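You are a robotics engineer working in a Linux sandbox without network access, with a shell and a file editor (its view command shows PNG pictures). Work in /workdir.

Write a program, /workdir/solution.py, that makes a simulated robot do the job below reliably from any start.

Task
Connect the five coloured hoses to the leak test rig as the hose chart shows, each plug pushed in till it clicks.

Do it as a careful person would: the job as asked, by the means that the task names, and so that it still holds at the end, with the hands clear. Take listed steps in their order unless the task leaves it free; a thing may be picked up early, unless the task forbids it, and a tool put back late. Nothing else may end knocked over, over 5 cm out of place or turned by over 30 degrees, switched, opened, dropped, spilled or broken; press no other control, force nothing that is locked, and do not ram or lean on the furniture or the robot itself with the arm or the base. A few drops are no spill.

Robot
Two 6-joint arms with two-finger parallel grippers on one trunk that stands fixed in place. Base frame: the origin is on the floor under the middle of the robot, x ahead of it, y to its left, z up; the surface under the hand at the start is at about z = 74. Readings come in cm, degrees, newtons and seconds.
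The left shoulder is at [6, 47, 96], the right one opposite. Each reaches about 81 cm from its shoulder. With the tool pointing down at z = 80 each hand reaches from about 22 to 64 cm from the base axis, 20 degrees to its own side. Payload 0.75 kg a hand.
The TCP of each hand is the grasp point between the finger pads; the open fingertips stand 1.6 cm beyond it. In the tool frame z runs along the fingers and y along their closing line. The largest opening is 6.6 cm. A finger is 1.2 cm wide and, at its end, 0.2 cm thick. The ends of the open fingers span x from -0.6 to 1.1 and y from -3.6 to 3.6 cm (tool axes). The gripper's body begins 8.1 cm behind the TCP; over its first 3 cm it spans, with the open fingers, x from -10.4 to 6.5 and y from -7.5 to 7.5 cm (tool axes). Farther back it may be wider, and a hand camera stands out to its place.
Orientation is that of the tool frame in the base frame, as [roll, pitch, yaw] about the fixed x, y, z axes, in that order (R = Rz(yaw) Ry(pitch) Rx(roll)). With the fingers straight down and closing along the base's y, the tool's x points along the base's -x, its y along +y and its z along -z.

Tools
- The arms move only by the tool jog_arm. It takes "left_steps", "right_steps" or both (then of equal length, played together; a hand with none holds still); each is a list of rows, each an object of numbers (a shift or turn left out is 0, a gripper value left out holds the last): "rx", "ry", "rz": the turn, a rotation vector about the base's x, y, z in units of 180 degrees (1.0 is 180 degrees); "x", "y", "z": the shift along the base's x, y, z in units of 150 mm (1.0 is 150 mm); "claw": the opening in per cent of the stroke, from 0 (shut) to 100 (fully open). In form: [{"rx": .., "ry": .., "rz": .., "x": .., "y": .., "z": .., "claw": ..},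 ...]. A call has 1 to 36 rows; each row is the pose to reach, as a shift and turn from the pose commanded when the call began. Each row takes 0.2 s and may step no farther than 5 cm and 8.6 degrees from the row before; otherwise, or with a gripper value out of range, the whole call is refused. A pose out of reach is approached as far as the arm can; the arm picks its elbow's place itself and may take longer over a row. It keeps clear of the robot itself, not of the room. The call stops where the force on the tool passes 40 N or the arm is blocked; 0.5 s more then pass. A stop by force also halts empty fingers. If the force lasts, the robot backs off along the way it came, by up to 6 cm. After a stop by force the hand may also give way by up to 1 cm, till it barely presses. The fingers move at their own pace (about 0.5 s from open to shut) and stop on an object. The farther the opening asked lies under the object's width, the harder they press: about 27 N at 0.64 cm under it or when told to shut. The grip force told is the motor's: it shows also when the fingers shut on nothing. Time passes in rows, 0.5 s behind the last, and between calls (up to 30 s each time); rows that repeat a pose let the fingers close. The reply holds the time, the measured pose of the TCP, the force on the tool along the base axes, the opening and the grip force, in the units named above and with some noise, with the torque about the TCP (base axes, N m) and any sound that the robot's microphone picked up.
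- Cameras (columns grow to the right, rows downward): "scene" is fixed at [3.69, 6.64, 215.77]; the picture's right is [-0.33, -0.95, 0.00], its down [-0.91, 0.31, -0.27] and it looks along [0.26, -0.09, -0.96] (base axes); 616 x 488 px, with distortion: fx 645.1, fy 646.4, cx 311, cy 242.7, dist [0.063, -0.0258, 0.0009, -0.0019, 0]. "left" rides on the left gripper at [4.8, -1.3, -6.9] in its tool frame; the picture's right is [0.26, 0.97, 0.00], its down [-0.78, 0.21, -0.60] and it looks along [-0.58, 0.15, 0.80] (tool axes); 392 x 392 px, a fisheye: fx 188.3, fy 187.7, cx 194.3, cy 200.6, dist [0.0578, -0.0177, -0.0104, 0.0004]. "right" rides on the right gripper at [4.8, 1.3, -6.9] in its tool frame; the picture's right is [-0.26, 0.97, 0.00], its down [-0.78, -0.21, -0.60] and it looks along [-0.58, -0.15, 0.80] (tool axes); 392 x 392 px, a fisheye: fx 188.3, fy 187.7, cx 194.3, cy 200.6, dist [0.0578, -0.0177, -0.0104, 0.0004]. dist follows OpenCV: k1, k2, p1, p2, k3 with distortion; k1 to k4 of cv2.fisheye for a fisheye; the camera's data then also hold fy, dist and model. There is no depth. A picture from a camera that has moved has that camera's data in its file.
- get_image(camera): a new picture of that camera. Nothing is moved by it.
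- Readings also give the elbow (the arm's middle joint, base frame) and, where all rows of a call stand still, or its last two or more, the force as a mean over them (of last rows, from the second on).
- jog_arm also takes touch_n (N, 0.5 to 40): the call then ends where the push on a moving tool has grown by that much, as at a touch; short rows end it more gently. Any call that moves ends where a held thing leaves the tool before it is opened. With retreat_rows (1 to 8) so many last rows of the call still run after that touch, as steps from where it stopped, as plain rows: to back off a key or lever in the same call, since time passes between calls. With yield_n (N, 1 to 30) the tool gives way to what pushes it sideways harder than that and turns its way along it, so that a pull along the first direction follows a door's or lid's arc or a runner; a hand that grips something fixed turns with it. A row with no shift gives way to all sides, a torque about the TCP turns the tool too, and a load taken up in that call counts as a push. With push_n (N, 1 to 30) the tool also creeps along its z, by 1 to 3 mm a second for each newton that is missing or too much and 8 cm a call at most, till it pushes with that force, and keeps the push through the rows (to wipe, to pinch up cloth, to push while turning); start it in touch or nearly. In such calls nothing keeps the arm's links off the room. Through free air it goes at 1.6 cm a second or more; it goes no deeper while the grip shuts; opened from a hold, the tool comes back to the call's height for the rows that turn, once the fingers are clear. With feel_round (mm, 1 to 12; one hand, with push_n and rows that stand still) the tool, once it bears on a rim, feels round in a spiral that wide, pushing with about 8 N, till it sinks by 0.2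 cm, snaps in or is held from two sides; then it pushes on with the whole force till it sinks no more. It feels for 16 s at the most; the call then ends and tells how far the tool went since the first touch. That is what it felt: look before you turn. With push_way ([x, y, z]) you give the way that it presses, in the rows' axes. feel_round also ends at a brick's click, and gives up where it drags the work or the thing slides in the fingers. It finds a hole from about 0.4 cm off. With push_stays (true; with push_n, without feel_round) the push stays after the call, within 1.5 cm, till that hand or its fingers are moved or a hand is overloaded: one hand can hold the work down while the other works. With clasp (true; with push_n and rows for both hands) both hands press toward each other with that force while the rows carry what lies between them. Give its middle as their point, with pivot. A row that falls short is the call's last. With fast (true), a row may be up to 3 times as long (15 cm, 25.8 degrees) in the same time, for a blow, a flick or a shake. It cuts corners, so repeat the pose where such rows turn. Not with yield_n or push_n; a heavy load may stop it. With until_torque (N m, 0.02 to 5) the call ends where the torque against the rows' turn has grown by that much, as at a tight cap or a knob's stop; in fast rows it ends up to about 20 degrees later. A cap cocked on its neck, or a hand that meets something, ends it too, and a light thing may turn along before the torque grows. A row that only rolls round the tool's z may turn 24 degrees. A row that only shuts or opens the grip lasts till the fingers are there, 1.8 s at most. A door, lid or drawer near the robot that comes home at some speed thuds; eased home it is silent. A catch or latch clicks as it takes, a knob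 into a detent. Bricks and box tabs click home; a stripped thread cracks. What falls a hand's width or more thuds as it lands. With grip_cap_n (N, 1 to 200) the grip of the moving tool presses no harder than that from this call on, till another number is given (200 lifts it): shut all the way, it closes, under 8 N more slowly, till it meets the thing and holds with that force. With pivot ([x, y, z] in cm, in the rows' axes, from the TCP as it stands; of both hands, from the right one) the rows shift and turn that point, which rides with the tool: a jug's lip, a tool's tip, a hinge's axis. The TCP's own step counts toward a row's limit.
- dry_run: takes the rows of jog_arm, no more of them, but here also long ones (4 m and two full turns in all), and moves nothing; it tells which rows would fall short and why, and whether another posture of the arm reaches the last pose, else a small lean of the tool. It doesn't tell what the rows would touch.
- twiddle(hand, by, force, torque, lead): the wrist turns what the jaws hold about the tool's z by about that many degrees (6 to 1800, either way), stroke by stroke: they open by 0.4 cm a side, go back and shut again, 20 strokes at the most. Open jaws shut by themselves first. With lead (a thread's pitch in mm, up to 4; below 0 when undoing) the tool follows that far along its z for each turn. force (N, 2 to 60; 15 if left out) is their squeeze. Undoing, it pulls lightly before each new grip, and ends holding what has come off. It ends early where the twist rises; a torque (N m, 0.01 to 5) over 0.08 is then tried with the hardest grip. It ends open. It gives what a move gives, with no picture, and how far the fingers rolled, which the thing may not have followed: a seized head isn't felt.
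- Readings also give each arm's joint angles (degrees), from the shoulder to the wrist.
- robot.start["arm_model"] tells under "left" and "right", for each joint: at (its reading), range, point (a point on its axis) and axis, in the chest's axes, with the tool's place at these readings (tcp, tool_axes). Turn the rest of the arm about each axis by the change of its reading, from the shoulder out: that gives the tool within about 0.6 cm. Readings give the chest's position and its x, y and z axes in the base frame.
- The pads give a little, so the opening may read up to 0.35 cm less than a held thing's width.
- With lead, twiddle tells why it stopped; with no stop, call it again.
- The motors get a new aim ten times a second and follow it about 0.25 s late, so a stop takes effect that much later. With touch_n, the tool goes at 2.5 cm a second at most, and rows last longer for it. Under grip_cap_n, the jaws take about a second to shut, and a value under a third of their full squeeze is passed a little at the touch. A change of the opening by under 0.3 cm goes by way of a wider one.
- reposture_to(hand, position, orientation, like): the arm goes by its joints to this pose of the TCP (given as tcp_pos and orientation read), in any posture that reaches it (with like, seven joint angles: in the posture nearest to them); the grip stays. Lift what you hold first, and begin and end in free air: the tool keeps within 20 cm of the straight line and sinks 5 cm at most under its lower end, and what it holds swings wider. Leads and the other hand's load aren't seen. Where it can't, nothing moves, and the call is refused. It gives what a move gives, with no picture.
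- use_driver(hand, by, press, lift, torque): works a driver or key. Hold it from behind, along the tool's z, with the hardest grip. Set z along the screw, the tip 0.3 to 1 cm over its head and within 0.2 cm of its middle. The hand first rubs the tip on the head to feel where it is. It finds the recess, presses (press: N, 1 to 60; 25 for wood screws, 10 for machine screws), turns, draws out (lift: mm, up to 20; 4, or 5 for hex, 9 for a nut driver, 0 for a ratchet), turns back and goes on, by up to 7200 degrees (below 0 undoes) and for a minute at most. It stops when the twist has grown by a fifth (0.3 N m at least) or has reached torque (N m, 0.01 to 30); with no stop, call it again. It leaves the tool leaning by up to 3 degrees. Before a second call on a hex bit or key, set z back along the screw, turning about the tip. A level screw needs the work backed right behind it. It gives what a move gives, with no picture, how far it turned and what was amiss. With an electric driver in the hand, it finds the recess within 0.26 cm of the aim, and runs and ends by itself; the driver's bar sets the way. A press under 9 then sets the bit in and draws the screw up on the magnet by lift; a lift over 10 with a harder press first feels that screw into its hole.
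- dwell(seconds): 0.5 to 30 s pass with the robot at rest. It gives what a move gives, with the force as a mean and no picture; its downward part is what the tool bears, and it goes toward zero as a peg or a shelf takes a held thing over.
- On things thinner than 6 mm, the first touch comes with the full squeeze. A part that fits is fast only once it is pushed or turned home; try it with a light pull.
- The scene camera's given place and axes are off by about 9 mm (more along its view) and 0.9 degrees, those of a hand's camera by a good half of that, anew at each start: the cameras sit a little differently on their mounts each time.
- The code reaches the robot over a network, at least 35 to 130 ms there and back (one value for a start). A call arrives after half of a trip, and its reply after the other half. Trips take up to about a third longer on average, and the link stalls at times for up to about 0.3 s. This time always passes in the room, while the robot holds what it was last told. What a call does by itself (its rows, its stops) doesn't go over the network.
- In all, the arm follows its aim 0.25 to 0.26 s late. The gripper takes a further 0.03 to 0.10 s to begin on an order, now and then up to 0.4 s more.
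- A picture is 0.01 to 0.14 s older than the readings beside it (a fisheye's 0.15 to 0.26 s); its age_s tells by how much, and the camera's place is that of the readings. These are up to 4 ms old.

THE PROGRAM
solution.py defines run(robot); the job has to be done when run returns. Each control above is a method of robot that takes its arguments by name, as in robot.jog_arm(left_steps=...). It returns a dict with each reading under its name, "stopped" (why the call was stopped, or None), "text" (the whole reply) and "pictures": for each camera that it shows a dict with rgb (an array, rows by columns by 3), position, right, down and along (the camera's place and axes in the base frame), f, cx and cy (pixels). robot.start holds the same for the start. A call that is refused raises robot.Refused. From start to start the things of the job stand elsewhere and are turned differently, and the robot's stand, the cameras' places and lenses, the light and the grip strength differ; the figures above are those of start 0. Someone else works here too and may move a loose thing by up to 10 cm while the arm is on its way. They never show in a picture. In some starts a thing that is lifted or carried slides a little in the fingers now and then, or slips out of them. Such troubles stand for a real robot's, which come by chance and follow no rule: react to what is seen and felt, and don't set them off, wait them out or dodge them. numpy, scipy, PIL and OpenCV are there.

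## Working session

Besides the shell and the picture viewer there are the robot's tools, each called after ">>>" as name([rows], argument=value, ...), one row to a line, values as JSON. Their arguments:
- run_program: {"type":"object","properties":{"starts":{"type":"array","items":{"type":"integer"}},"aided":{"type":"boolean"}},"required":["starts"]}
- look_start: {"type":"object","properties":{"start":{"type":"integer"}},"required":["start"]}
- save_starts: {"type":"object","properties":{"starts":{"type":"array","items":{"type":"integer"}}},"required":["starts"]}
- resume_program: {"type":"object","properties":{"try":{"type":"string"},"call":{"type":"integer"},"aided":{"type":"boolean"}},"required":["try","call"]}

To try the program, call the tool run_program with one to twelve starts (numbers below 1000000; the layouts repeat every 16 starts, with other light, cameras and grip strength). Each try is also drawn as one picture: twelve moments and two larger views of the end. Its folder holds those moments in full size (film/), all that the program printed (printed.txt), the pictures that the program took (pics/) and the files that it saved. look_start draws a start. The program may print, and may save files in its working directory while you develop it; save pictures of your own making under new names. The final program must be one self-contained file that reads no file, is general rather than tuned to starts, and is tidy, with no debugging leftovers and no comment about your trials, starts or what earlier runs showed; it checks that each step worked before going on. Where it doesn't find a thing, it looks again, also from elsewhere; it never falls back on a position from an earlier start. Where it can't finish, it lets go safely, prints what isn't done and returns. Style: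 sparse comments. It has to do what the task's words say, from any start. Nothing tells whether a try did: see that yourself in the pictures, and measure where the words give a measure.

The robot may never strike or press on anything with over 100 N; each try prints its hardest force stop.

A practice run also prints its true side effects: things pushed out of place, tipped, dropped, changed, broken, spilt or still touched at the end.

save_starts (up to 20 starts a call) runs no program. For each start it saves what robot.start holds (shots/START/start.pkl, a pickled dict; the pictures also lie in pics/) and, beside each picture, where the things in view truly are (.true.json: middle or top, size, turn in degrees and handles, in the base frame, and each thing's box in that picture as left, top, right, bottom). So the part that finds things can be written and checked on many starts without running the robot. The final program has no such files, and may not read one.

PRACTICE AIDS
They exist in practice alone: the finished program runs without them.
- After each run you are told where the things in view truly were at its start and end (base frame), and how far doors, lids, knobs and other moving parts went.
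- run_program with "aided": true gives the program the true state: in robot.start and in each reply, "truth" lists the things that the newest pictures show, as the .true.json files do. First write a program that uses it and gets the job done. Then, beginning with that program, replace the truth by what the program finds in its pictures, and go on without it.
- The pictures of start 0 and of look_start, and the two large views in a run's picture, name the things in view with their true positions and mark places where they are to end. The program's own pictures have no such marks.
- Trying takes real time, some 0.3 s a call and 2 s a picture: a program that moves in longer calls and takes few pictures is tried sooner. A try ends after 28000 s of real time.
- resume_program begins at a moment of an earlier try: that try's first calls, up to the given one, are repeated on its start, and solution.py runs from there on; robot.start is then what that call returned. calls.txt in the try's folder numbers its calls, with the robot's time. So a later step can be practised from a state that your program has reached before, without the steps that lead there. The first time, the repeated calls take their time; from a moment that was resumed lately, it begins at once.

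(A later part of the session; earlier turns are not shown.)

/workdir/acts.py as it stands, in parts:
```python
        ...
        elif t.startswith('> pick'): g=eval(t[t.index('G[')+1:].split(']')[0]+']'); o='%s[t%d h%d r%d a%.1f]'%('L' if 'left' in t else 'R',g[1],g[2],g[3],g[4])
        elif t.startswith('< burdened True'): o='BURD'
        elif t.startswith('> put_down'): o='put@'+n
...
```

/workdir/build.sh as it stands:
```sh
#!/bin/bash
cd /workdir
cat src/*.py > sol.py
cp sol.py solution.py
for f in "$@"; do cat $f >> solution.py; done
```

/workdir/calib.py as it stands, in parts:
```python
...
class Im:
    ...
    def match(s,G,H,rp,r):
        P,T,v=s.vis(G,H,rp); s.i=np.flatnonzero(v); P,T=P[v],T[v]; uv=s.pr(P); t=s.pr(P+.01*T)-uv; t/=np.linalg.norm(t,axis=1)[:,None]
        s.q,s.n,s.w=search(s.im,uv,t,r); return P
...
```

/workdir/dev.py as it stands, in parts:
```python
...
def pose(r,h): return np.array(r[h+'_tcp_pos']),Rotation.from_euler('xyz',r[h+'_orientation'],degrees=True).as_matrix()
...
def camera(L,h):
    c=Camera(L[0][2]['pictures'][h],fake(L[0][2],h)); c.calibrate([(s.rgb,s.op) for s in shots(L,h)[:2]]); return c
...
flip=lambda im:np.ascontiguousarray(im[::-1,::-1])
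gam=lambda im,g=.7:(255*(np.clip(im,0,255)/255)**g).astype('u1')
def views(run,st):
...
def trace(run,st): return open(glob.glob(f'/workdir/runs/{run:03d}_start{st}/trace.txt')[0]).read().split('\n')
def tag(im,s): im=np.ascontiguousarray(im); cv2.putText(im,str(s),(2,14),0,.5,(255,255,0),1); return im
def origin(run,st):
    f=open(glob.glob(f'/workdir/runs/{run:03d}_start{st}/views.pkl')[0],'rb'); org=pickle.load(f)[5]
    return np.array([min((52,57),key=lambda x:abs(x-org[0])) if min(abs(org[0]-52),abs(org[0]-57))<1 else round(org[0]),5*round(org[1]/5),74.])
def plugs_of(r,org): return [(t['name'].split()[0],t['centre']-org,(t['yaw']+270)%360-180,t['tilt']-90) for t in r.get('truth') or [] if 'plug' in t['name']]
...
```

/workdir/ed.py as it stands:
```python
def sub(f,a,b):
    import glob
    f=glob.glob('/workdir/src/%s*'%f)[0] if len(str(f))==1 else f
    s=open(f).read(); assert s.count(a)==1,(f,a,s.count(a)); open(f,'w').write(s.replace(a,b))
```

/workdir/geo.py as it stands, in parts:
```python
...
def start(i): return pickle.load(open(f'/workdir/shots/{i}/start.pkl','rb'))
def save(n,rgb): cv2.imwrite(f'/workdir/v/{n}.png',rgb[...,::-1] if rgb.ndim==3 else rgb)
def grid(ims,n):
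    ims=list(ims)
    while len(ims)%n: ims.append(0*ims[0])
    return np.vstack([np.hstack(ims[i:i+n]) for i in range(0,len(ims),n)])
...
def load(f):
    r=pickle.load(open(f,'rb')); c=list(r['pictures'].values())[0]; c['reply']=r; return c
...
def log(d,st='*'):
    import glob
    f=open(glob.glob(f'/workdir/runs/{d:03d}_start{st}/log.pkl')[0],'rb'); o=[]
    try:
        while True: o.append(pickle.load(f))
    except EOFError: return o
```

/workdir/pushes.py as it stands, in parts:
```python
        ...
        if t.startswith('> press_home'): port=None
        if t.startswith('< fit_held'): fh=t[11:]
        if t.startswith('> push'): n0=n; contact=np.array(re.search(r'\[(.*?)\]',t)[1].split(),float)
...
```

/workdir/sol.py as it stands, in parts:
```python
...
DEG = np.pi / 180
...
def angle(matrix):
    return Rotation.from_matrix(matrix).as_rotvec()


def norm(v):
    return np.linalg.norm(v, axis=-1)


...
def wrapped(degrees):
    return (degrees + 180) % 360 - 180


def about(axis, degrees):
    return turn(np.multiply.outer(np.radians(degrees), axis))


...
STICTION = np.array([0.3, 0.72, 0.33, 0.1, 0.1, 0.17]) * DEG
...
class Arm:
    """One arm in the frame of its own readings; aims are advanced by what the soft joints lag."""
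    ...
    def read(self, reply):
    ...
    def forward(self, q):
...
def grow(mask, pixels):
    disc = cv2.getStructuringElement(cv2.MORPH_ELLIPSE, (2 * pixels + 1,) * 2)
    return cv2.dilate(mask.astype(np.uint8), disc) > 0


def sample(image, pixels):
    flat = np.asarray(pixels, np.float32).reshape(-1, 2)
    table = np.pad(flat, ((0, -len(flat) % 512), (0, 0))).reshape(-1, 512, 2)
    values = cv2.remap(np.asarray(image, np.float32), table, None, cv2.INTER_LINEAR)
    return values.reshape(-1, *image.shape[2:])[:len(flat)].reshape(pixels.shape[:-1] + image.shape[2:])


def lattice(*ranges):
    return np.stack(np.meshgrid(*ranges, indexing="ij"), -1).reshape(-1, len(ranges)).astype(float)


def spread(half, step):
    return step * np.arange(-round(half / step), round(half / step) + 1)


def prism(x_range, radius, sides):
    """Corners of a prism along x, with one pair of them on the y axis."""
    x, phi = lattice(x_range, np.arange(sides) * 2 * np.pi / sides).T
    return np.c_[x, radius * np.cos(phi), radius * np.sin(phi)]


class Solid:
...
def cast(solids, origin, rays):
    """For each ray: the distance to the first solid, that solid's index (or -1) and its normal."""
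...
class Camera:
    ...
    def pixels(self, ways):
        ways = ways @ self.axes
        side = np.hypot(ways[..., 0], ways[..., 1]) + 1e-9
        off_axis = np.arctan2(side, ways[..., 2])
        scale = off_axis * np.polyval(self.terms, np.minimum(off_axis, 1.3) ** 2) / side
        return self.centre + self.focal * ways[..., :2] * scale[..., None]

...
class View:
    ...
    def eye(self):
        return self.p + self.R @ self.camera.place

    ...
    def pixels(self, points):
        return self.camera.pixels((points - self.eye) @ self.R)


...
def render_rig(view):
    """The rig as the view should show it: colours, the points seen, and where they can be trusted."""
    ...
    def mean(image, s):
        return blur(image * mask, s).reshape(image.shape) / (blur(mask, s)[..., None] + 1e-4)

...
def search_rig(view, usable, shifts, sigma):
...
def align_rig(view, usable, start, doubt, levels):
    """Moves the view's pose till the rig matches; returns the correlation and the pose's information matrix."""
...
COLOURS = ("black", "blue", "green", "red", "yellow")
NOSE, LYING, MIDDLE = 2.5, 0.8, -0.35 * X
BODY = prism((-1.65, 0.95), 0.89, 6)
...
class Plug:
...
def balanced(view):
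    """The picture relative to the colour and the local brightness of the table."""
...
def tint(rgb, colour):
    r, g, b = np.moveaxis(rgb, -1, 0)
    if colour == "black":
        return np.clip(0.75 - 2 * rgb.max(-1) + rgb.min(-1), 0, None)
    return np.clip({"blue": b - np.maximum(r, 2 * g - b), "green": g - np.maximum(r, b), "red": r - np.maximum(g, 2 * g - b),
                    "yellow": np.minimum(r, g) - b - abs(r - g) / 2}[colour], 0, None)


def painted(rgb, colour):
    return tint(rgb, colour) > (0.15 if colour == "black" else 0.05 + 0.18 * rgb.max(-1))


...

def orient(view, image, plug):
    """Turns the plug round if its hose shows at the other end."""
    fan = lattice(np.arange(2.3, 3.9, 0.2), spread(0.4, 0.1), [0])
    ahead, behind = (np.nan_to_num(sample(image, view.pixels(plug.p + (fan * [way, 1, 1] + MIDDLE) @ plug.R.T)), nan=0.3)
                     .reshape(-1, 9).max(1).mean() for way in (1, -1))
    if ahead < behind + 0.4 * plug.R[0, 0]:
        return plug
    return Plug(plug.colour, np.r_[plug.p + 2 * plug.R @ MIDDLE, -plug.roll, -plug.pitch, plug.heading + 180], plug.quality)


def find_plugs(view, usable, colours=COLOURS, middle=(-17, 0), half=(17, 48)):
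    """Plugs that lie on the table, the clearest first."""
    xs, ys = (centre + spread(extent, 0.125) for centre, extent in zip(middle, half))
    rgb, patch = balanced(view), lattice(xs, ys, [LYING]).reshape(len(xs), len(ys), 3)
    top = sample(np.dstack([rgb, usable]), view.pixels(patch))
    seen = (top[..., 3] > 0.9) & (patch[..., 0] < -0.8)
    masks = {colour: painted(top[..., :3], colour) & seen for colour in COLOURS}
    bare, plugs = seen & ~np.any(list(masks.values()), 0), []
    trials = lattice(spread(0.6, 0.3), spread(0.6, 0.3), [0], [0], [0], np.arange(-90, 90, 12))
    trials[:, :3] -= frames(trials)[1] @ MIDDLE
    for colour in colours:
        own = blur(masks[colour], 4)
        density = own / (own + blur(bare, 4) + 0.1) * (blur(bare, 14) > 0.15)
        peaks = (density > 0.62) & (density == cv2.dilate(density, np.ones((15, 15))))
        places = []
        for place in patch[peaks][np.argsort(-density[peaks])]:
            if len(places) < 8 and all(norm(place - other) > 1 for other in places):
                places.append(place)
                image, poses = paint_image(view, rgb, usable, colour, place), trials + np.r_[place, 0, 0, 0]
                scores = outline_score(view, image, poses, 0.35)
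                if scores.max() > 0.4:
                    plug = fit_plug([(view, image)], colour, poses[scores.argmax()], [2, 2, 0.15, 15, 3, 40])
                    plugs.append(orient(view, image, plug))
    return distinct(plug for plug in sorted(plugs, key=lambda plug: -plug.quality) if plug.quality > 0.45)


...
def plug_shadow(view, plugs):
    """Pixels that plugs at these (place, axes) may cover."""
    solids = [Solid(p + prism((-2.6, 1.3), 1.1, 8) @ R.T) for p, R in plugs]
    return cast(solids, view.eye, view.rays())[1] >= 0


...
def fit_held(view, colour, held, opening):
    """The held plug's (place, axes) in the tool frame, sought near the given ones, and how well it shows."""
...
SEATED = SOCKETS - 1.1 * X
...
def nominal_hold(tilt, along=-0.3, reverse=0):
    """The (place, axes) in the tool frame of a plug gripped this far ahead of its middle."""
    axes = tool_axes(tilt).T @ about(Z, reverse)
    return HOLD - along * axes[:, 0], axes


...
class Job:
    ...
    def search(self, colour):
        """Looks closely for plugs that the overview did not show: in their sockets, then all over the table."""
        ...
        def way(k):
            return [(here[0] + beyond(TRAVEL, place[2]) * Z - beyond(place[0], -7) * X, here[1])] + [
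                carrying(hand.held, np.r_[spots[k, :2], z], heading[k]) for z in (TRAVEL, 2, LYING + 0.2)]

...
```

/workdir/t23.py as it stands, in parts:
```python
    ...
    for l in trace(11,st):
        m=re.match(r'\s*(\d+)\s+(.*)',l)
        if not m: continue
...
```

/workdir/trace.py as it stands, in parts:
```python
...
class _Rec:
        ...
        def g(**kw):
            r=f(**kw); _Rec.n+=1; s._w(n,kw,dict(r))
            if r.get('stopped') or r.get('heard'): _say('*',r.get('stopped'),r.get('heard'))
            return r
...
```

```bash
cd /workdir && cat > t27.py <<'E'
from dev import *
E=pickle.load(open('E.pkl','rb')); w=STICTION/DEG; S={}; A=[]; LL={st:log(11,st) for st in (0,1,2,6,9)}
AR={h:Arm(types.SimpleNamespace(start=LL[0][0][2]),h) for h in('left','right')}
for e in E:
    if e.st==13: continue
    s=S.setdefault((e.st,e.h),np.array([0,-1.25,-.6,0,0,0.])); L=LL[e.st]
    if e.push or e.p[2]<2.2 or abs(e.c-e.c0).max()<1e-3: continue
    dq=e.q-e.q0; sense=np.sign(dq)*(abs(dq)>.15); d=norm(e.dp)
    if d<1.6 and e.op<2 and e.p[2]>4 and e.dp[0]>.45:
        pred=np.clip(e.q0,e.c-s-w,e.c-s+w); p=pose(L[e.i][2],e.h)[0]; tr=lambda i:min((t[1] for t in plugs_of(L[i][2],0)),key=lambda c:norm(c-p))
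        J=AR[e.h].forward(e.q*DEG)[2]*DEG; sg=np.array([1,1 if e.h=='left' else -1,1])
        A.append(np.r_[(J@(e.q-pred))[:3]*sg,(J@(e.q-pred))[3:]/DEG,(tr(e.i)-tr(e.i-1)-e.dp)*sg,tr(e.i)[0]-origin(11,e.st)[0]+1.23+2.5,e.q-pred])
    s+=(.3 if d<2.5 else 0)*np.clip(e.c-e.q-s-sense*w,-1,1)*abs(sense)
A=np.array(A); print(A.std(0)); print(np.corrcoef(A[:,:9].T))
for m in (A[:,9]<-.8,A[:,9]>-.8): print(m.sum(),A[m].mean(0),A[m].std(0),sep='\n')
E
python t27.py; python jl.py 11 6:36-58 | cut -c1-170
```

```text
start 6
38 [ -4.32 -14.43   6.69] [ -3.9 -15.6   5. ] dq [-1.1  1.  -2.   0.9  0.3 -2.2] lag [-0.2 -0.6 -1.  -0.2 -0.1 -0.2] [-10.  -6.   2.]
39 [ -4.37 -14.27   6.67] [ -4.  -15.5   5. ] dq [ 0.2  0.   0.  -0.3 -0.2  0.2] lag [ 0.4 -1.7 -0.3 -0.2  0.1  0.2] [ 8.  6. -2.]
40 [ -4.09 -14.02   6.64] [ -3.7 -15.2   5. ] dq [-0.1  0.7 -1.5  1.2  0.8 -1.3] lag [-0.6 -0.5 -1.2 -0.3  0.  -0.2] [-11.  -8.   3.]
41 [ -4.05 -14.01   6.59] [ -3.7 -15.2   4.9] dq [-0.   0.3 -0.5  0.4  0.6 -1.1] lag [-2.  -0.4 -2.  -1.2 -0.7  0.1] [-23. -12.   6.]
42 [ -4.07 -13.98   6.58] [ -3.7 -15.2   4.9] dq [ 0.1  0.1 -0.2 -0.1  0.3  0.3] lag [-0.  -1.4 -0.5 -0.1 -0.2 -0.3] [-0. -0.  0.]
43 [ -5.24 -14.13   6.66] [ -4.9 -15.4   5. ] dq [ 0.9 -1.8  3.7 -2.8 -1.5  4.4] lag [ 0.2 -2.4  0.2  0.1 -0.4 -0.2] [10.  8. -4.]
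46 [ -4.52 -14.24   6.78] [ -4.1 -15.4   5.1] dq [-0.9  0.3 -1.   1.6 -0.6 -2.7] lag [-0.4 -0.6 -0.9  0.2 -0.2 -0.8] [-8. -7.  2.]
47 [ -4.43 -14.19   6.79] [ -4.  -15.4   5.1] dq [-0.   0.1 -0.2 -0.1  0.  -0.2] lag [-0.5 -0.6 -0.9  0.2  0.  -0.8] [-10.  -7.   2.]
48 [ -4.05 -14.12   6.73] [ -3.7 -15.3   5.1] dq [-0.3  0.8 -1.8  1.4  1.2 -2.2] lag [-0.8 -0.5 -0.9 -0.3 -0.7 -0.3] [-14.  -9.   4.]
49 [ -4.03 -14.07   6.66] [ -3.7 -15.2   5. ] dq [-0.   0.1 -0.2  0.4 -0.  -0.9] lag [-2.2 -0.3 -2.1 -1.4 -1.1 -0.2] [-23. -12.   5.]
50 [ -4.11 -14.02   6.6 ] [ -3.7 -15.2   4.9] dq [ 0.   0.  -0.   0.3  0.  -0.4] lag [-0.1 -1.4 -0.5 -0.2 -0.2 -0.2] [ 3.  2. -3.]
51 [ -5.18 -14.22   6.73] [ -4.8 -15.4   5.1] dq [ 0.8 -1.9  3.8 -2.9 -1.8  4.4] lag [ 0.3 -2.2 -0.1 -0.2 -0.1  0.3] [10.  9. -6.]
54 [ -4.53 -14.4    6.84] [ -4.1 -15.6   5.2] dq [-0.6  0.5 -1.2  0.5  0.3 -0.7] lag [-0.3 -0.4 -1.4  0.1  0.3 -0.5] [-7. -4.  3.]
55 [ -4.34 -14.21   6.95] [ -3.9 -15.4   5.3] dq [-0.   0.2 -0.7  0.3  0.2 -0.5] lag [-0.3 -0.4 -1.1 -0.2  0.3 -0.2] [-10.  -7.   2.]
56 [ -4.09 -14.02   6.81] [ -3.7 -15.2   5.1] dq [-0.1  0.8 -1.5  1.2  0.8 -1.6] lag [-0.8 -0.3 -1.4 -0.7 -0.1 -0. ] [-13.  -9.   4.]
57 [ -4.01 -14.01   6.73] [ -3.7 -15.2   5.1] dq [ 0.1  0.5 -1.   0.4  1.2 -1. ] lag [-2.3 -0.5 -1.7 -1.8 -1.6  0.1] [-30. -16.   8.]
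58 [ -4.05 -13.99   6.71] [ -3.7 -15.2   5. ] dq [ 0.1  0.1 -0.2  0.   0.3  0. ] lag [-0.1 -1.3 -0.6 -0.2 -0.2 -0.1] [ 1.  2. -2.]Traceback (most recent call last):
  File "/workdir/t27.py", line 12, in <module>
    A.append(np.r_[(J@(e.q-pred))[:3]*sg,(J@(e.q-pred))[3:]/DEG,(tr(e.i)-tr(e.i-1)-e.dp)*sg,tr(e.i)[0]-origin(11,e.st)[0]+1.23+2.5,e.q-pred])
                                                                 ~~^^^^^
  File "/workdir/t27.py", line 10, in <lambda>
    pred=np.clip(e.q0,e.c-s-w,e.c-s+w); p=pose(L[e.i][2],e.h)[0]; tr=lambda i:min((t[1] for t in plugs_of(L[i][2],0)),key=lambda c:norm(c-p))
                                                                                                 ~~~~~~~~^^^^^^^^^^^
  File "/workdir/dev.py", line 33, in plugs_of
    def plugs_of(r,org): return [(t['name'].split()[0],t['centre']-org,(t['yaw']+270)%360-180,t['tilt']-90) for t in r.get('truth') or [] if 'plug' in t['name']]
                                                       ~~~~~~~~~~~^~~~
TypeError: unsupported operand type(s) for -: 'list' and 'int'
```

```bash
cd /workdir && sed -i 's/plugs_of(L\[i\]\[2\],0)/plugs_of(L[i][2],0*X)/' t27.py && python t27.py
```

```text
[0.1  0.12 0.16 0.21 0.22 0.21 0.08 0.07 0.06 0.42 0.14 0.22 0.35 0.35 0.3  0.4 ]
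[[ 1.    0.07  0.43  0.14 -0.44 -0.02  0.02 -0.06 -0.03]
 [ 0.07  1.   -0.35 -0.09  0.19 -0.13 -0.04  0.08  0.01]
 [ 0.43 -0.35  1.    0.3  -0.65  0.09  0.17 -0.12  0.04]
 [ 0.14 -0.09  0.3   1.   -0.34  0.08  0.07 -0.01  0.1 ]
 [-0.44  0.19 -0.65 -0.34  1.   -0.08 -0.01  0.04  0.03]
 [-0.02 -0.13  0.09  0.08 -0.08  1.    0.1  -0.05  0.19]
 [ 0.02 -0.04  0.17  0.07 -0.01  0.1   1.    0.23  0.34]
 [-0.06  0.08 -0.12 -0.01  0.04 -0.05  0.23  1.   -0.01]
 [-0.03  0.01  0.04  0.1   0.03  0.19  0.34 -0.01  1.  ]]
34
[-0.04  0.08 -0.15 -0.02  0.11 -0.08 -0.07  0.01 -0.03 -1.21 -0.02  0.07  0.14 -0.02 -0.05  0.08]
[0.11 0.12 0.18 0.23 0.25 0.18 0.09 0.1  0.05 0.18 0.12 0.25 0.4  0.37 0.34 0.43]
81
[-0.04  0.04 -0.06 -0.01  0.07 -0.03 -0.01  0.01 -0.01 -0.36 -0.   -0.03  0.16  0.02 -0.05  0.1 ]
[0.09 0.12 0.13 0.19 0.21 0.21 0.07 0.06 0.07 0.17 0.14 0.2  0.33 0.34 0.29 0.38]
```

```bash
cd /workdir && cat > t28.py <<'E'
from dev import *
import re
B=[]
for st in (0,1,2,6,9,13):
    L,V=views(11,st); lastlook=None; first=False
    for l in trace(11,st):
        m=re.match(r'\s*(\d+)\s+(.*)',l)
        if not m: continue
        n,t=int(m[1]),m[2]
        if t.startswith('> pick'): g=eval(t[t.index('G[')+1:].split(']')[0]+']'); col=re.search(r'(black|blue|green|red|yellow)',t)[1]; held=nominal_hold(g[1],g[4],g[5]); first=True
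        if t.startswith('< burdened') or (t.startswith('< fit_held') and first):
            v=V[n]; v.held,v.col,v.kind=held,col,t[2:3]+('T' if 'True' in t else ''); B.append(v); first&=t[2]!='f'
pickle.dump(B,open('B.pkl','wb')); print(len(B))
def crop(v):
    c=v.camera.pixels(v.held[0]-v.camera.place).astype(int); return tag(flip(gam(v.rgb[c[1]-65:c[1]+65,c[0]-65:c[0]+65],.8)),'%d:%d %s'%(*v.key[1:],v.kind))
save('a',grid([crop(v) for v in B],12))
E
python t28.py
```

```text
122
```

View /workdir/v/a.png

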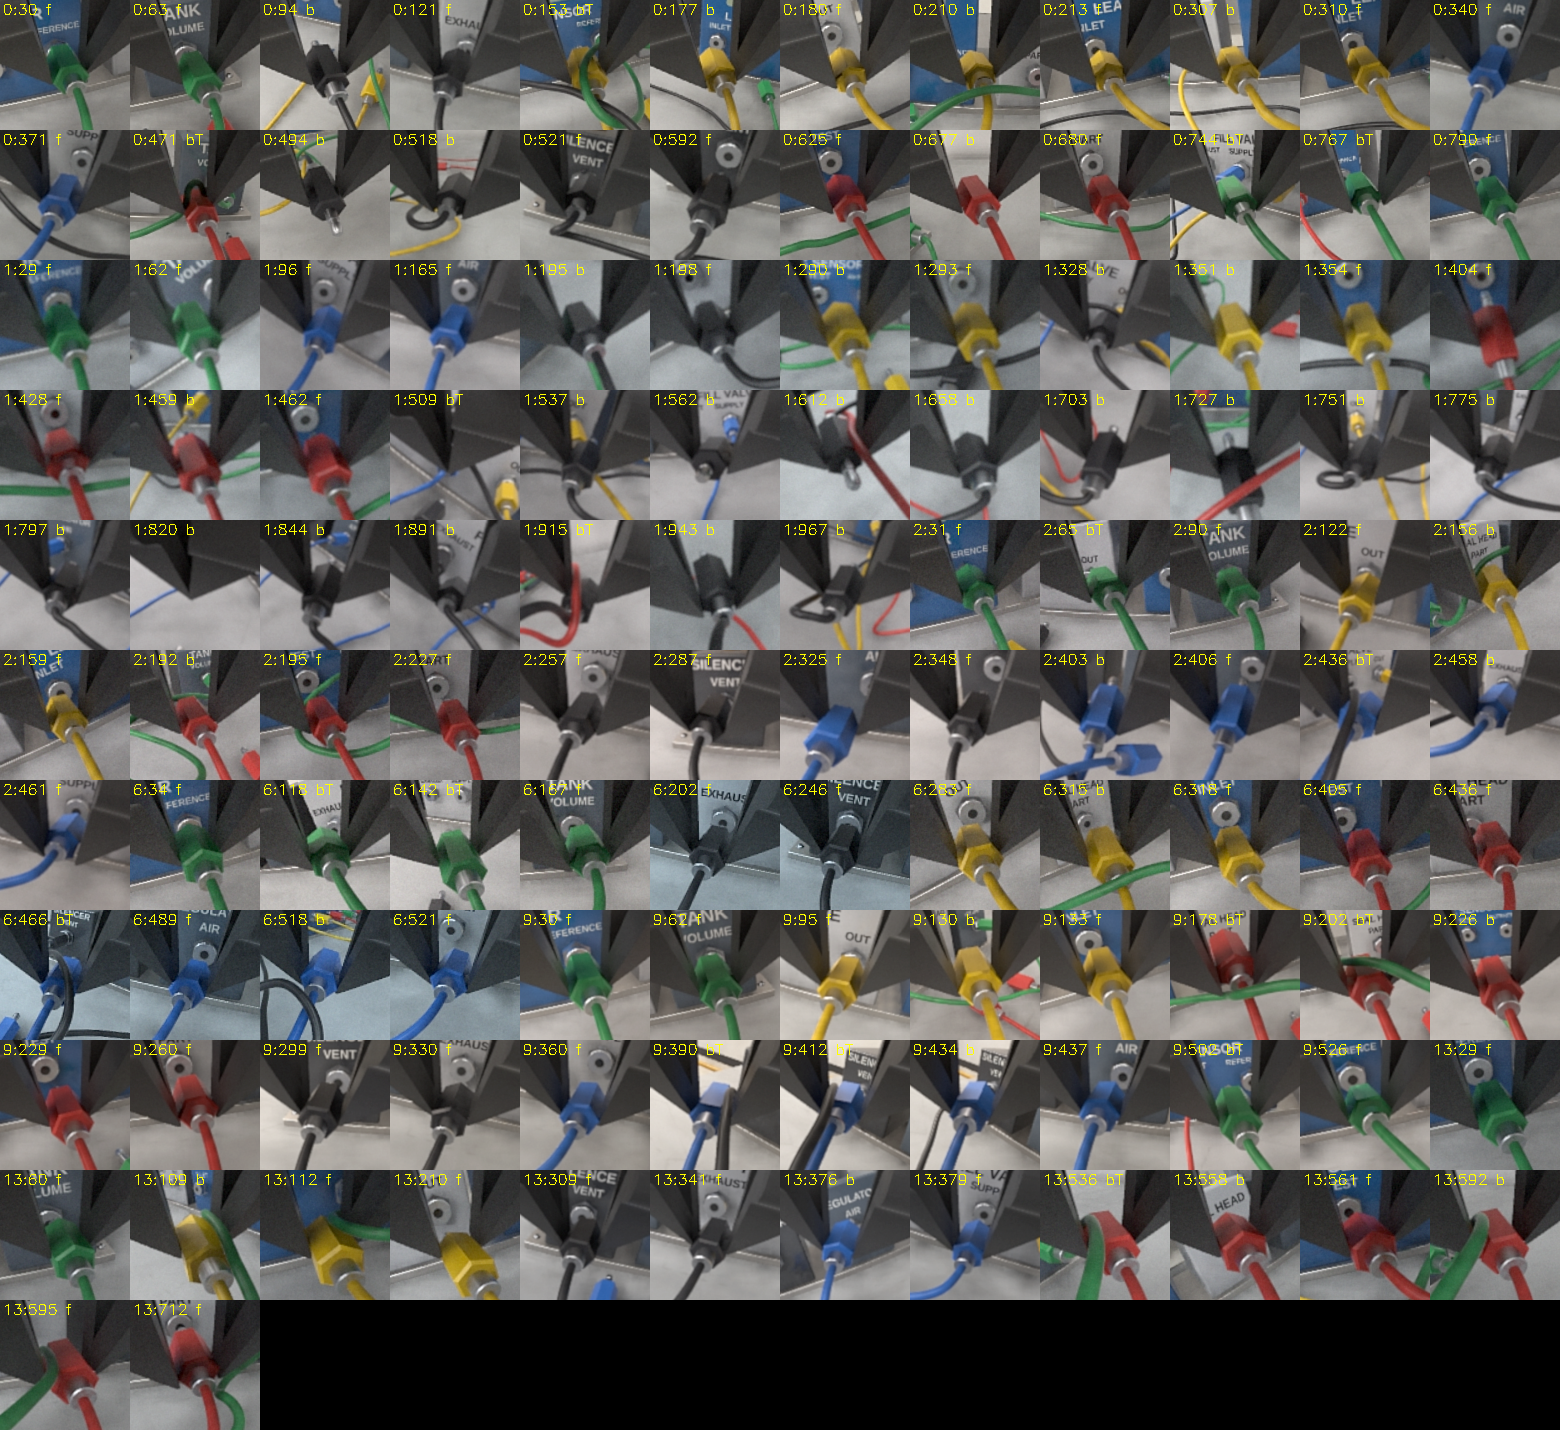

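```bash
cd /workdir && cat > t29.py <<'E'
from dev import *
import os
B=pickle.load(open('B.pkl','rb'))
if not hasattr(B[0],'fit'):
    for v in B: v.fit,v.q=fit_held(v,v.col,v.held,v.op)
    pickle.dump(B,open('B.pkl','wb'))
POS={(0,153),(0,471),(1,612),(1,915),(2,156),(2,192),(2,195),(2,436),(6,466),(9,202),(9,390),(9,412),(13,109),(13,112),(13,536),(13,592),(13,595),(1,727)}
def snagged(view,held,colour):
    def region(*parts):
        return cast([Solid(held[0]+part@held[1].T) for part in parts],view.camera.place,view.camera.rays)[1]>=0
    rgb=balanced(view)
    if colour=='black':
        zone=(region(.85*BODY)|region(lattice((-3.5,-2),(-1.5,1.5),(0,1)))&~region(1.1*BODY))&view.free&~region(prism((-3.2,-1.6),.62,8))
        m=zone&painted(rgb,colour)&(np.ptp(rgb,axis=2)<.25*rgb.max(2))
    else: zone=region(lattice((-1.2,2),(-1.1,1.1),(0.3,2.2))); m=zone&painted(rgb,colour)
    return ~grow(~m,1),zone
ims=[]
for v in B:
    if v.op<1.2: continue
    r={c:snagged(v,v.fit,c) for c in COLOURS if c!=v.col}; n={c:int(r[c][0].sum()) for c in r}
    if v.key[1:] in POS or max(n[c] for c in n if c!='blue')>5: print(v.key[1:],'POS' if v.key[1:] in POS else '',v.kind,v.col,'%.1f'%v.q,{c:k for c,k in n.items() if k and c!='blue'})
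E
python t29.py
```

```text
(0, 30)  f green 4.3 {'black': 20}
(0, 63)  f green 3.8 {'black': 36}
(0, 153) POS bT yellow 2.1 {'black': 51, 'green': 56}
(0, 177)  b yellow 3.1 {'black': 13}
(0, 371)  f blue 4.6 {'black': 164}
(0, 471) POS bT red 3.7 {'black': 125}
(0, 494)  b black 1.6 {'green': 36, 'yellow': 62}
(0, 518)  b black 2.2 {'red': 62}
(0, 680)  f red 4.6 {'black': 16}
(1, 293)  f yellow 3.1 {'black': 727}
(1, 328)  b black 1.7 {'yellow': 11}
(1, 351)  b yellow 3.3 {'green': 37}
(1, 354)  f yellow 3.5 {'black': 267}
(1, 459)  b red 2.5 {'black': 20, 'yellow': 288}
(1, 537)  b black 2.8 {'yellow': 204}
(1, 612) POS b black 0.7 {'red': 532}
(1, 703)  b black 3.6 {'red': 52}
(1, 727) POS b black 2.3 {'green': 188, 'red': 334}
(1, 751)  b black 2.2 {'yellow': 143}
(1, 915) POS bT black 1.5 {'red': 275}
(1, 967)  b black 4.4 {'yellow': 39}
(2, 31)  f green 3.4 {'black': 32}
(2, 65)  bT green 2.5 {'black': 9}
(2, 90)  f green 4.3 {'black': 235}
(2, 156) POS b yellow 3.8 {'green': 71}
(2, 192) POS b red 4.5 {'green': 40}
(2, 195) POS f red 4.7 {'green': 93}
(2, 403)  b blue 3.2 {'black': 32}
(2, 436) POS bT blue 2.0 {'black': 18, 'yellow': 78}
(2, 458)  b blue 2.5 {'black': 16}
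(6, 118)  bT green 1.8 {'black': 36}
(6, 142)  bT green 2.5 {'black': 363}
(6, 283)  f yellow 3.8 {'black': 8}
(6, 436)  f red 5.1 {'black': 286}
(6, 466) POS bT blue 2.3 {'black': 244}
(6, 489)  f blue 4.6 {'black': 86}
(6, 518)  b blue 4.7 {'black': 189, 'yellow': 84}
(9, 62)  f green 4.0 {'black': 209}
(9, 130)  b yellow 3.8 {'green': 96}
(9, 202) POS bT red 2.9 {'green': 214}
(9, 390) POS bT blue 2.1 {'black': 286}
(9, 412) POS bT blue 2.2 {'black': 34}
(9, 434)  b blue 2.4 {'black': 45}
(9, 437)  f blue 3.9 {'black': 81}
(9, 526)  f green 2.1 {'black': 39}
(13, 60)  f green 3.2 {'black': 43}
(13, 109) POS b yellow 2.6 {'green': 135}
(13, 112) POS f yellow 3.0 {'black': 1, 'green': 271}
(13, 376)  b blue 4.5 {'black': 291}
(13, 536) POS bT red 2.5 {'black': 14, 'green': 115}
(13, 558)  b red 4.1 {'black': 453}
(13, 592) POS b red 3.5 {'green': 207}
(13, 595) POS f red 3.7 {'black': 22, 'green': 45}
```

```bash
cd /workdir && cat det.py; cp -r src src_v2; cat > t30.py <<'E'
from dev import *
T=[]
for st in (0,1,2,6,9,13):
    L,V=views(11,st); seen=[]
    for n,v in V.items():
        if v.op>6 and v.R[0,2]<.4:
            if st==13: v.truth=[(c,p+X,h,t) for c,p,h,t in v.truth]
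            sig=np.r_[v.p,sum(t[1] for t in v.truth)]
            if any(norm(sig-s)<2 for s in seen): continue
            seen.append(sig); v.filled=[k for k in range(10) if any(norm(t[1]-SEATED[k])<.7 for t in v.truth)]
            v.usable=v.free&~plug_shadow(v,[(SEATED[k],np.eye(3)) for k in v.filled]); v.rgb=v.rgb.astype('u1'); v.last=None; T.append(v)
print(len(T),sum(v.p[2]>18 for v in T)); pickle.dump(T,open('T.pkl','wb'))
E
python t30.py
```

```text
from dev import *
run=int(sys.argv[1]); TP=[];FP=[];FN=[];t0=time.time();N=0
for st in sys.argv[2:]:
    L,V=views(run,st)
    for n,v in V.items():
        if v.R[0,2]>.8: c=chart_colours(v); print(c and ''.join(x[2] for x in c),end=' '); continue
        if v.op<3.5: continue
        N+=1; us=v.free&~plug_shadow(v,v.args[0] if v.args else []); P=find_plugs(v,us); T=[t for t in v.truth if t[1][2]<2.5]
        for p in P:
            c=[t for t in T if t[0]==p.colour and norm(t[1]-p.p)<1.6]
            if c: TP.append(np.r_[p.p-c[0][1],(p.heading-c[0][2]+180)%360-180,p.quality,norm(p.p-v.eye),v.op,p.colour=='black',int(st),n])
            else: FP.append((st,n,p.colour[:4],round(p.quality,2).item(),int(v.op),*p.p[:2].astype(int).tolist()))
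        for t in T:
            if sample(us,v.pixels(t[1]+BODY)).mean()>.9 and norm((t[1]-v.eye)[:2])<1.1*v.eye[2] and not any(p.colour==t[0] and norm(t[1]-p.p)<1.6 for p in P): FN.append((st,n,t[0]))
TP=np.array(TP); print('\n',(time.time()-t0)/N)
for nm,m in(('near',TP[:,5]<17),('over',(TP[:,6]>6)&(TP[:,5]<40))):
    for b in(0,1): A=TP[m&(TP[:,7]==b)]; print(nm,b,len(A),np.median(A[:,:5],0),np.percentile(abs(A[:,:4]),95,axis=0),np.percentile(A[:,4],[0,5]),A[abs(A[:,3])>15][:,[8,9,3]].astype(int).tolist())
print('FP',len(FP),sorted([f for f in FP if f[4]==6],key=lambda f:-f[3])[:14]); print('FN',FN)
484 223
```

```bash
cd /workdir && cat > e1.py <<'E'
from ed import sub
s=open('src/4_plugs.py').read()
a=s[s.index('def orient('):s.index('def find_plugs(')]
sub(4,a,'''def follow_hose(view, image, plug, steps):
    """Rows of (x, y, z, heading toward the plug) along the hose from the plug's tail, and how well it shows."""
    paths, scores = np.r_[plug.p - NOSE * plug.R[:, 0], plug.heading][None, None], np.zeros(1)
    for _ in range(steps):
        old, bend = lattice(range(len(paths)), spread(24, 8)).astype(int).T
        headings = paths[old, -1, 3] + bend
        axes = about(Z, headings)
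        points = paths[old, -1, :3] - 0.6 * axes[..., 0]
        points[:, 2] = 0.8 * points[:, 2] + 0.06
        left, middle, right = (sample(image, view.pixels(points + k * axes[..., 1])) for k in (-0.6, 0, 0.6))
        scores = scores[old] + np.nan_to_num(middle - np.nan_to_num(left + right) / 2, nan=0.15) - (bend / 45) ** 2
        best = np.argsort(-scores)[:60]
        paths, scores = np.hstack([paths[old], np.c_[points, headings][:, None]])[best], scores[best]
    return paths[0], scores[0] / steps


def orient(view, image, plug):
    """Turns the plug round if its hose shows at the other end."""
    turned = Plug(plug.colour, np.r_[plug.p + 2 * plug.R @ MIDDLE, -plug.roll, -plug.pitch, plug.heading + 180], plug.quality)
    return max(plug, turned, key=lambda way: follow_hose(view, image, way, 6)[1] + 0.1 * way.R[0, 0])


''')
E
python e1.py; ./build.sh trace.py; cat > det2.py <<'E'
from dev import *
import sol, multiprocessing as mp
T=[v for v in pickle.load(open(sys.argv[1] if len(sys.argv)>1 else 'T.pkl','rb'))]
def orient2(view,image,plug):
    r=orient(view,image,plug); t=Plug(r.colour,np.r_[r.p+2*r.R@MIDDLE,-r.roll,-r.pitch,r.heading+180],0)
    r.s=[follow_hose(view,image,w,6)[1] for w in (r,t)]; return r
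sol.orient=orient2
def f(k): v=T[k]; v.rgb=v.rgb.astype('f4'); return find_plugs(v,v.usable)
t0=time.time(); cv2.setNumThreads(1)
with mp.Pool(2) as P: R=P.map(f,range(len(T)))
pickle.dump(R,open('R.pkl','wb')); print(time.time()-t0)
E
cat > det3.py <<'E'
from dev import *
T=pickle.load(open('T.pkl','rb')); R=pickle.load(open('R.pkl','rb')); TP=[];FP=[];FN=[];FL=[]
for v,P in zip(T,R):
    tr=[t for t in v.truth if t[1][2]<2.5]
    for p in P:
        c=[t for t in tr if t[0]==p.colour and norm(t[1]-p.p)<2]
        if c:
            e=wrapped(p.heading-c[0][2]); TP.append(np.r_[p.p-c[0][1],e,p.quality,p.s,p.colour=='black'])
            if abs(e)>25: FL.append((*v.key[1:],p.colour[:3],int(e),'%.2f'%p.quality,*('%.2f'%s for s in p.s)))
        else: FP.append((*v.key[1:],p.colour[:3],round(p.quality,2).item(),round(p.s[0],2).item(),*p.p[:2].astype(int).tolist()))
    for t in tr:
        if sample(v.usable,v.pixels(t[1]+BODY)).mean()>.9 and norm((t[1]-v.eye)[:2])<1.0*v.eye[2] and not any(p.colour==t[0] and norm(t[1]-p.p)<2 for p in P): FN.append((*v.key[1:],t[0][:3]))
TP=np.array(TP)
for b in(0,1): A=TP[TP[:,7]==b]; print(b,len(A),np.percentile(abs(A[:,:4]),95,axis=0),np.percentile(A[:,4:7],[1,5,50,95],axis=0).T)
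print('flip',len(FL),FL[:25]); print('FP',len(FP),np.percentile([f[3:5] for f in FP],[50,90],axis=0).T,sorted(FP,key=lambda f:-f[3]-f[4])[:24]); print('FN',len(FN),FN[:40])
E
OMP_NUM_THREADS=1 python det2.py; python det3.py
```

```text
98.66170954704285
0 713 [ 0.34  0.28  0.08 16.47] [[ 0.46  0.49  0.67  0.84]
 [ 0.08  0.15  0.43  0.7 ]
 [-0.   -0.    0.    0.15]]
1 230 [  0.32   0.75   0.27 169.65] [[ 0.45  0.49  0.75  0.94]
 [-0.01 -0.    0.4   0.89]
 [-0.01 -0.01  0.    0.15]]
flip 53 [(0, 137, 'yel', 34, '0.67', '0.10', '-0.00'), (0, 197, 'red', -28, '0.49', '0.11', '0.15'), (0, 445, 'red', -29, '0.56', '0.13', '-0.01'), (0, 502, 'gre', -70, '0.47', '0.05', '0.15'), (0, 504, 'gre', 179, '0.72', '0.35', '0.14'), (0, 662, 'gre', 173, '0.60', '0.26', '0.05'), (0, 664, 'gre', 179, '0.61', '0.46', '0.07'), (0, 701, 'gre', -179, '0.63', '0.15', '0.05'), (0, 705, 'gre', 177, '0.63', '0.65', '0.04'), (0, 709, 'gre', 179, '0.81', '0.67', '0.03'), (0, 713, 'gre', 179, '0.59', '0.68', '0.04'), (0, 716, 'gre', 179, '0.53', '0.68', '0.06'), (0, 728, 'gre', 173, '0.57', '0.28', '0.04'), (0, 730, 'gre', -178, '0.61', '0.46', '0.07'), (0, 754, 'gre', -179, '0.69', '0.55', '0.00'), (0, 757, 'gre', -179, '0.83', '0.76', '-0.00'), (0, 776, 'gre', -179, '0.80', '0.50', '-0.00'), (0, 779, 'gre', 179, '0.82', '0.76', '0.02'), (1, 545, 'bla', 31, '0.83', '0.00', '0.07'), (1, 551, 'bla', -160, '0.83', '0.42', '0.03'), (1, 570, 'bla', -178, '0.76', '0.52', '0.15'), (1, 576, 'bla', 178, '0.98', '0.88', '0.00'), (1, 595, 'bla', -177, '0.51', '0.15', '0.11'), (1, 599, 'bla', 179, '0.65', '0.73', '0.02'), (1, 648, 'bla', 178, '0.70', '0.91', '0.01')]
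FP 137 [[0.52 0.74]
 [0.33 0.69]] [(13, 13, 'bla', 0.88, 0.7, -13, 10), (13, 94, 'bla', 0.89, 0.69, -13, 10), (13, 227, 'bla', 0.86, 0.72, -13, 10), (13, 73, 'bla', 0.88, 0.68, -13, 10), (13, 189, 'bla', 0.87, 0.69, -13, 10), (13, 44, 'bla', 0.86, 0.68, -13, 10), (13, 73, 'bla', 0.88, 0.65, -10, 14), (13, 227, 'bla', 0.84, 0.69, -10, 14), (13, 13, 'bla', 0.87, 0.63, -10, 14), (13, 94, 'bla', 0.87, 0.63, -10, 14), (13, 189, 'bla', 0.88, 0.62, -10, 14), (13, 44, 'bla', 0.86, 0.59, -10, 14), (13, 1333, 'bla', 0.48, 0.91, -2, 32), (0, 752, 'red', 0.45, 0.93, -10, -13), (2, 426, 'bla', 0.61, 0.72, -17, 23), (1, 595, 'red', 0.46, 0.85, -13, -21), (6, 420, 'red', 0.56, 0.75, -4, -14), (6, 451, 'red', 0.55, 0.76, -3, -14), (0, 774, 'red', 0.56, 0.74, -3, -15), (6, 15, 'red', 0.76, 0.53, -17, -32), (13, 1267, 'yel', 0.49, 0.79, -1, -2), (6, 473, 'red', 0.54, 0.73, -3, -15), (1, 599, 'red', 0.45, 0.81, -13, -21), (1, 620, 'yel', 0.74, 0.52, -4, -9)]
FN 53 [(0, 139, 'bla'), (0, 163, 'bla'), (0, 197, 'bla'), (0, 294, 'bla'), (0, 326, 'bla'), (0, 356, 'bla'), (0, 420, 'bla'), (0, 451, 'bla'), (1, 622, 'bla'), (1, 975, 'bla'), (1, 997, 'bla'), (1, 1125, 'bla'), (2, 297, 'bla'), (2, 302, 'bla'), (2, 367, 'blu'), (2, 372, 'blu'), (2, 372, 'blu'), (6, 15, 'yel'), (6, 15, 'yel'), (6, 15, 'red'), (6, 15, 'red'), (6, 272, 'red'), (6, 301, 'red'), (6, 305, 'red'), (6, 478, 'blu'), (13, 13, 'bla'), (13, 13, 'bla'), (13, 13, 'blu'), (13, 13, 'blu'), (13, 13, 'gre'), (13, 44, 'bla'), (13, 44, 'bla'), (13, 44, 'blu'), (13, 44, 'blu'), (13, 44, 'gre'), (13, 73, 'bla'), (13, 73, 'bla'), (13, 73, 'blu'), (13, 73, 'blu'), (13, 78, 'yel')]
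```

```bash
cd /workdir && grep -h "look" runs/011_start13/trace.txt | grep left | head -14 | cut -c1-130; grep -h "look" runs/011_start6/trace.txt | awk '$1<30 || $1==301 || $1==305' | cut -c1-130; cat > t31.py <<'E'
from dev import *
T=pickle.load(open('T.pkl','rb')); ims=[]
for v in T:
    if v.key[1:] in ((13,13),(6,15),(0,139),(2,372)):
        rgb,pts,kn=render_rig(v); im=np.array(v.rgb,'u1'); e=cv2.Canny((rgb*kn[...,None]).astype('u1'),60,120)>0; im[e&v.free]=255,0,255
        for t in v.truth: cv2.circle(im,tuple(v.pixels(t[1]).astype(int).tolist()),2,(0,255,255),-1)
        ims.append(tag(flip(im),v.key[1:]))
save('a',grid(ims,4))
E
python t31.py
```

```text
  10  look left 0.83 True p [-8.   19.03 30.15] e [-0.31 -1.59  0.09] [-1.96 -2.53 -3.41] op 6.6
  13   look left 0.27 False p [-17.03  25.15  22.25] e [-0.31 -1.59  0.09] [-1.96 -2.53 -3.41] op 6.6
  44   look left 0.31 False p [-16.76  25.14  22.29] e [-0.31 -1.59  0.09] [-1.96 -2.53 -3.41] op 6.6
  73   look left 0.30 False p [-16.72  25.21  22.23] e [-0.31 -1.59  0.09] [-1.96 -2.53 -3.41] op 6.6
  94   look left 0.31 False p [-16.72  25.2   22.21] e [-0.31 -1.59  0.09] [-1.96 -2.53 -3.41] op 6.6
 189   look left 0.28 False p [-16.71  25.21  22.19] e [-0.31 -1.59  0.09] [-1.96 -2.53 -3.41] op 6.6
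 227   look left 0.46 False p [-17.11  25.2   20.4 ] e [-0.31 -1.59  0.09] [-1.96 -2.53 -3.41] op 6.6
 235   look left 0.76 True p [-16.17  26.18  20.35] e [ 0.54 -0.52 -0.  ] [-0.33 -4.42  0.08] op 6.6
 254   look left 0.78 True p [-16.08  25.99  20.28] e [ 0.65 -0.63 -0.07] [-0.02 -4.38  0.24] op 6.6
 273   look left 0.78 True p [-16.04  25.99  20.31] e [ 0.68 -0.64 -0.05] [ 0.   -4.27  0.29] op 6.6
 292   look left 0.78 True p [-16.06  25.99  20.28] e [ 0.66 -0.63 -0.08] [ 0.02 -4.35  0.29] op 6.6
 297    look left 0.75 True p [-6.09 17.86 11.76] e [ 0.65 -0.75 -0.01] [ 0.23 -4.07  0.83] op 6.6
 300    look left 0.80 True p [-10.52  18.11   6.08] e [ 0.52 -0.79  0.06] [-0.76 -3.7  -0.4 ] op 3.5
 309    look left 0.76 True p [-6.87 32.59  7.01] e [ 0.22 -1.52  0.05] [-1.23 -3.79 -1.32] op 1.7
  10  look left 0.77 True p [-7.96 13.3  30.15] e [-0.12  0.25 -0.44] [ 3.01 -1.26 -4.29] op 6.59
  13   look left 0.82 True p [-16.75  19.24  22.21] e [ 0.28  0.54 -0.19] [ 0.11 -2.46 -4.25] op 6.59
  15   look right 0.26 False p [-16.99 -21.02  21.36] e [ 0.22 -0.24 -1.36] [-0.99  3.86 -1.34] op 6.59
  19    look right 0.83 True p [-9.91 -3.2  14.52] e [ 0.43  0.51 -0.38] [1.9  3.34 0.91] op 6.59
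  22    look right 0.80 True p [-8.57  2.08  4.75] e [ 1.13 -0.15 -0.33] [1.58 1.49 0.07] op 3.9
 301   look right 0.81 True p [-17.71 -20.48  22.1 ] e [ 0.39  0.76 -0.17] [3.1  3.01 0.51] op 6.59
 305    look right 0.73 True p [ -6.05 -22.07  12.39] e [ 0.47  0.8  -0.06] [4.05 2.66 0.36] op 6.59
```

View /workdir/v/a.png

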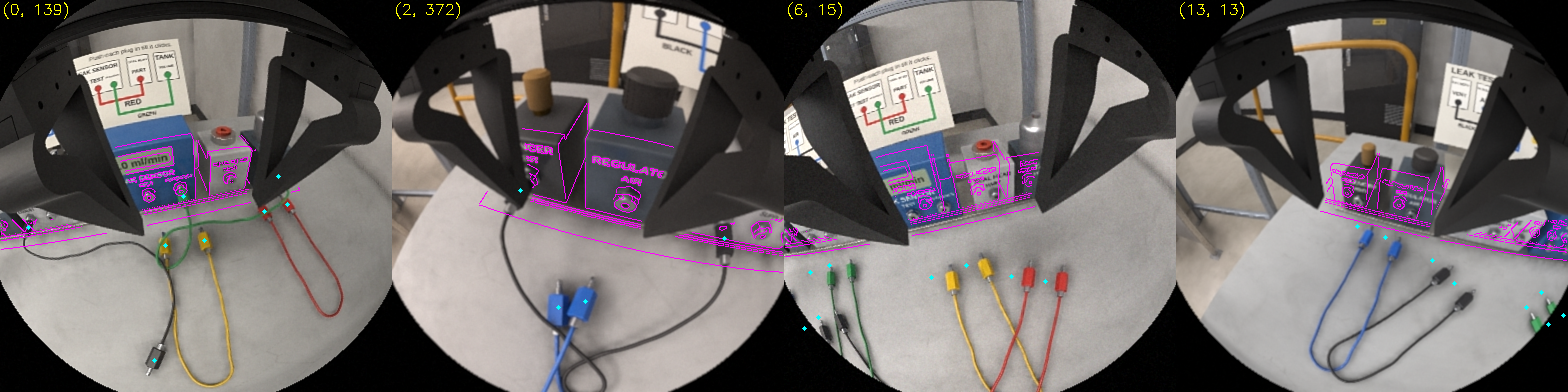

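```bash
cd /workdir && cat > e2.py <<'E'
from ed import sub
sub(5,'''        search_rig(view, usable, lattice(spread(1, 1), spread(1.5, 0.25), spread(1.5, 0.25)), 2.5)
        view.match, information = align_rig(view, usable, start, doubt, ((2, 1.2), (1, 1.2), (1, 1.2)))
''','''        for reach in (1, 2.7):
            view.p, view.R = start
            search_rig(view, usable, reach * lattice(spread(1, 1), spread(1.5, 0.25), spread(1.5, 0.25)), 2.5)
            levels = [(2, 1.2)] * round(reach) + [(1, 1.2)] * 2
            view.match, information = align_rig(view, usable, start, doubt, levels)
            if view.match > 0.55:
                break
''')
sub(5,"norm((error - self.usual) / doubt) < 7","norm((error - self.usual) / doubt) < 9")
E
python e2.py; ./build.sh trace.py; cat > t32.py <<'E'
from dev import *
T=pickle.load(open('T.pkl','rb')); print(np.percentile([v.match for v in T],[1,5,10,50]))
for v in T:
    if v.match<.58:
        v.rgb=v.rgb.astype('f4'); rgb=balanced(v); us=v.usable&~grow(painted(rgb,"red")|painted(rgb,"green")|(tint(rgb,"yellow")>0.3),2); start=v.p,v.R
        search_rig(v,us,2.7*lattice(spread(1, 1), spread(1.5, 0.25), spread(1.5, 0.25)), 2.5); m,_=align_rig(v,us,start,np.array([0.5]*3+[1.2*DEG]*3),[(2,1.2)]*3+[(1,1.2)]*2)
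        print(v.key,'%.2f %.2f'%(v.match,m),start[0],v.p-start[0],angle(v.R@start[1].T)/DEG); v.rgb=v.rgb.astype('u1')
        if m<.55: v.p,v.R=start
pickle.dump(T,open('T.pkl','wb'))
E
python t32.py
```

```text
[0.31 0.59 0.65 0.77]
(11, 0, 667) 0.52 0.53 [ -5.54 -37.94  10.56] [ 0.05 -0.   -0.01] [0.03 0.21 0.04]
(11, 2, 216) 0.58 0.59 [ -9.07 -35.12  11.39] [-0.07 -0.04  0.04] [ 0.26 -0.05  0.13]
(11, 2, 504) 0.54 0.61 [-6.   34.23 13.49] [-0.03 -0.03  0.04] [0.11 0.02 0.1 ]
(11, 2, 781) 0.52 0.52 [ -4.93 -37.75  11.52] [ 0.02 -0.01 -0.  ] [0.08 0.14 0.04]
(11, 6, 15) 0.26 0.84 [-16.99 -21.02  21.36] [0.12 1.   1.13] [ 4.08 -1.23  1.8 ]
(11, 6, 584) 0.53 0.54 [ -5.77 -34.42  12.76] [-0.01 -0.02  0.01] [0.22 0.01 0.03]
(11, 9, 380) 0.55 0.61 [-5.6  33.57 12.01] [-0.  0.  0.] [-0.03  0.02  0.01]
(11, 9, 402) 0.57 0.63 [-5.24 29.96 12.13] [-0.04 -0.03  0.03] [ 0.07 -0.06  0.1 ]
(11, 9, 454) 0.52 0.59 [-6.1  34.27 12.  ] [-0.02  0.01 -0.01] [-0.07 -0.12 -0.01]
(11, 9, 484) 0.57 0.57 [ -5.71 -34.5   12.86] [0.03 0.01 0.03] [ 0.    0.34 -0.08]
(11, 9, 583) 0.56 0.56 [ -5.75 -34.62  12.67] [0.03 0.01 0.04] [-0.07  0.33 -0.07]
(11, 13, 13) 0.27 0.80 [-17.03  25.15  22.25] [ 0.93  0.89 -0.1 ] [ 1.82 -1.89  3.93]
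(11, 13, 44) 0.31 0.79 [-16.76  25.14  22.29] [ 0.96  0.93 -0.09] [ 1.81 -1.72  3.91]
(11, 13, 73) 0.30 0.79 [-16.72  25.21  22.23] [ 0.93  0.88 -0.1 ] [ 1.88 -1.78  3.92]
(11, 13, 94) 0.31 0.79 [-16.72  25.2   22.21] [ 0.94  0.89 -0.1 ] [ 1.92 -1.76  3.93]
(11, 13, 189) 0.28 0.80 [-16.71  25.21  22.19] [ 0.93  0.89 -0.09] [ 1.83 -1.82  3.98]
(11, 13, 227) 0.46 0.79 [-17.11  25.2   20.4 ] [ 0.97  0.96 -0.14] [ 1.86 -1.86  3.69]
(11, 13, 366) 0.52 0.57 [-4.75 27.89 11.18] [ 0.04 -0.   -0.  ] [0.04 0.24 0.04]
(11, 13, 463) 0.55 0.59 [ -6.2  -37.96  13.35] [ 0.14 -0.01 -0.02] [0.14 0.62 0.09]
(11, 13, 582) 0.55 0.56 [ -6.3  -36.36  13.23] [0.05 0.02 0.04] [-0.32  0.33  0.08]
(11, 13, 773) 0.56 0.60 [ -5.87 -37.83  13.01] [ 0.15  0.01 -0.01] [-0.12  0.69  0.18]
(11, 13, 1374) 0.55 0.58 [ -6.14 -37.82  13.31] [0.12 0.02 0.04] [-0.17  0.74  0.06]
```

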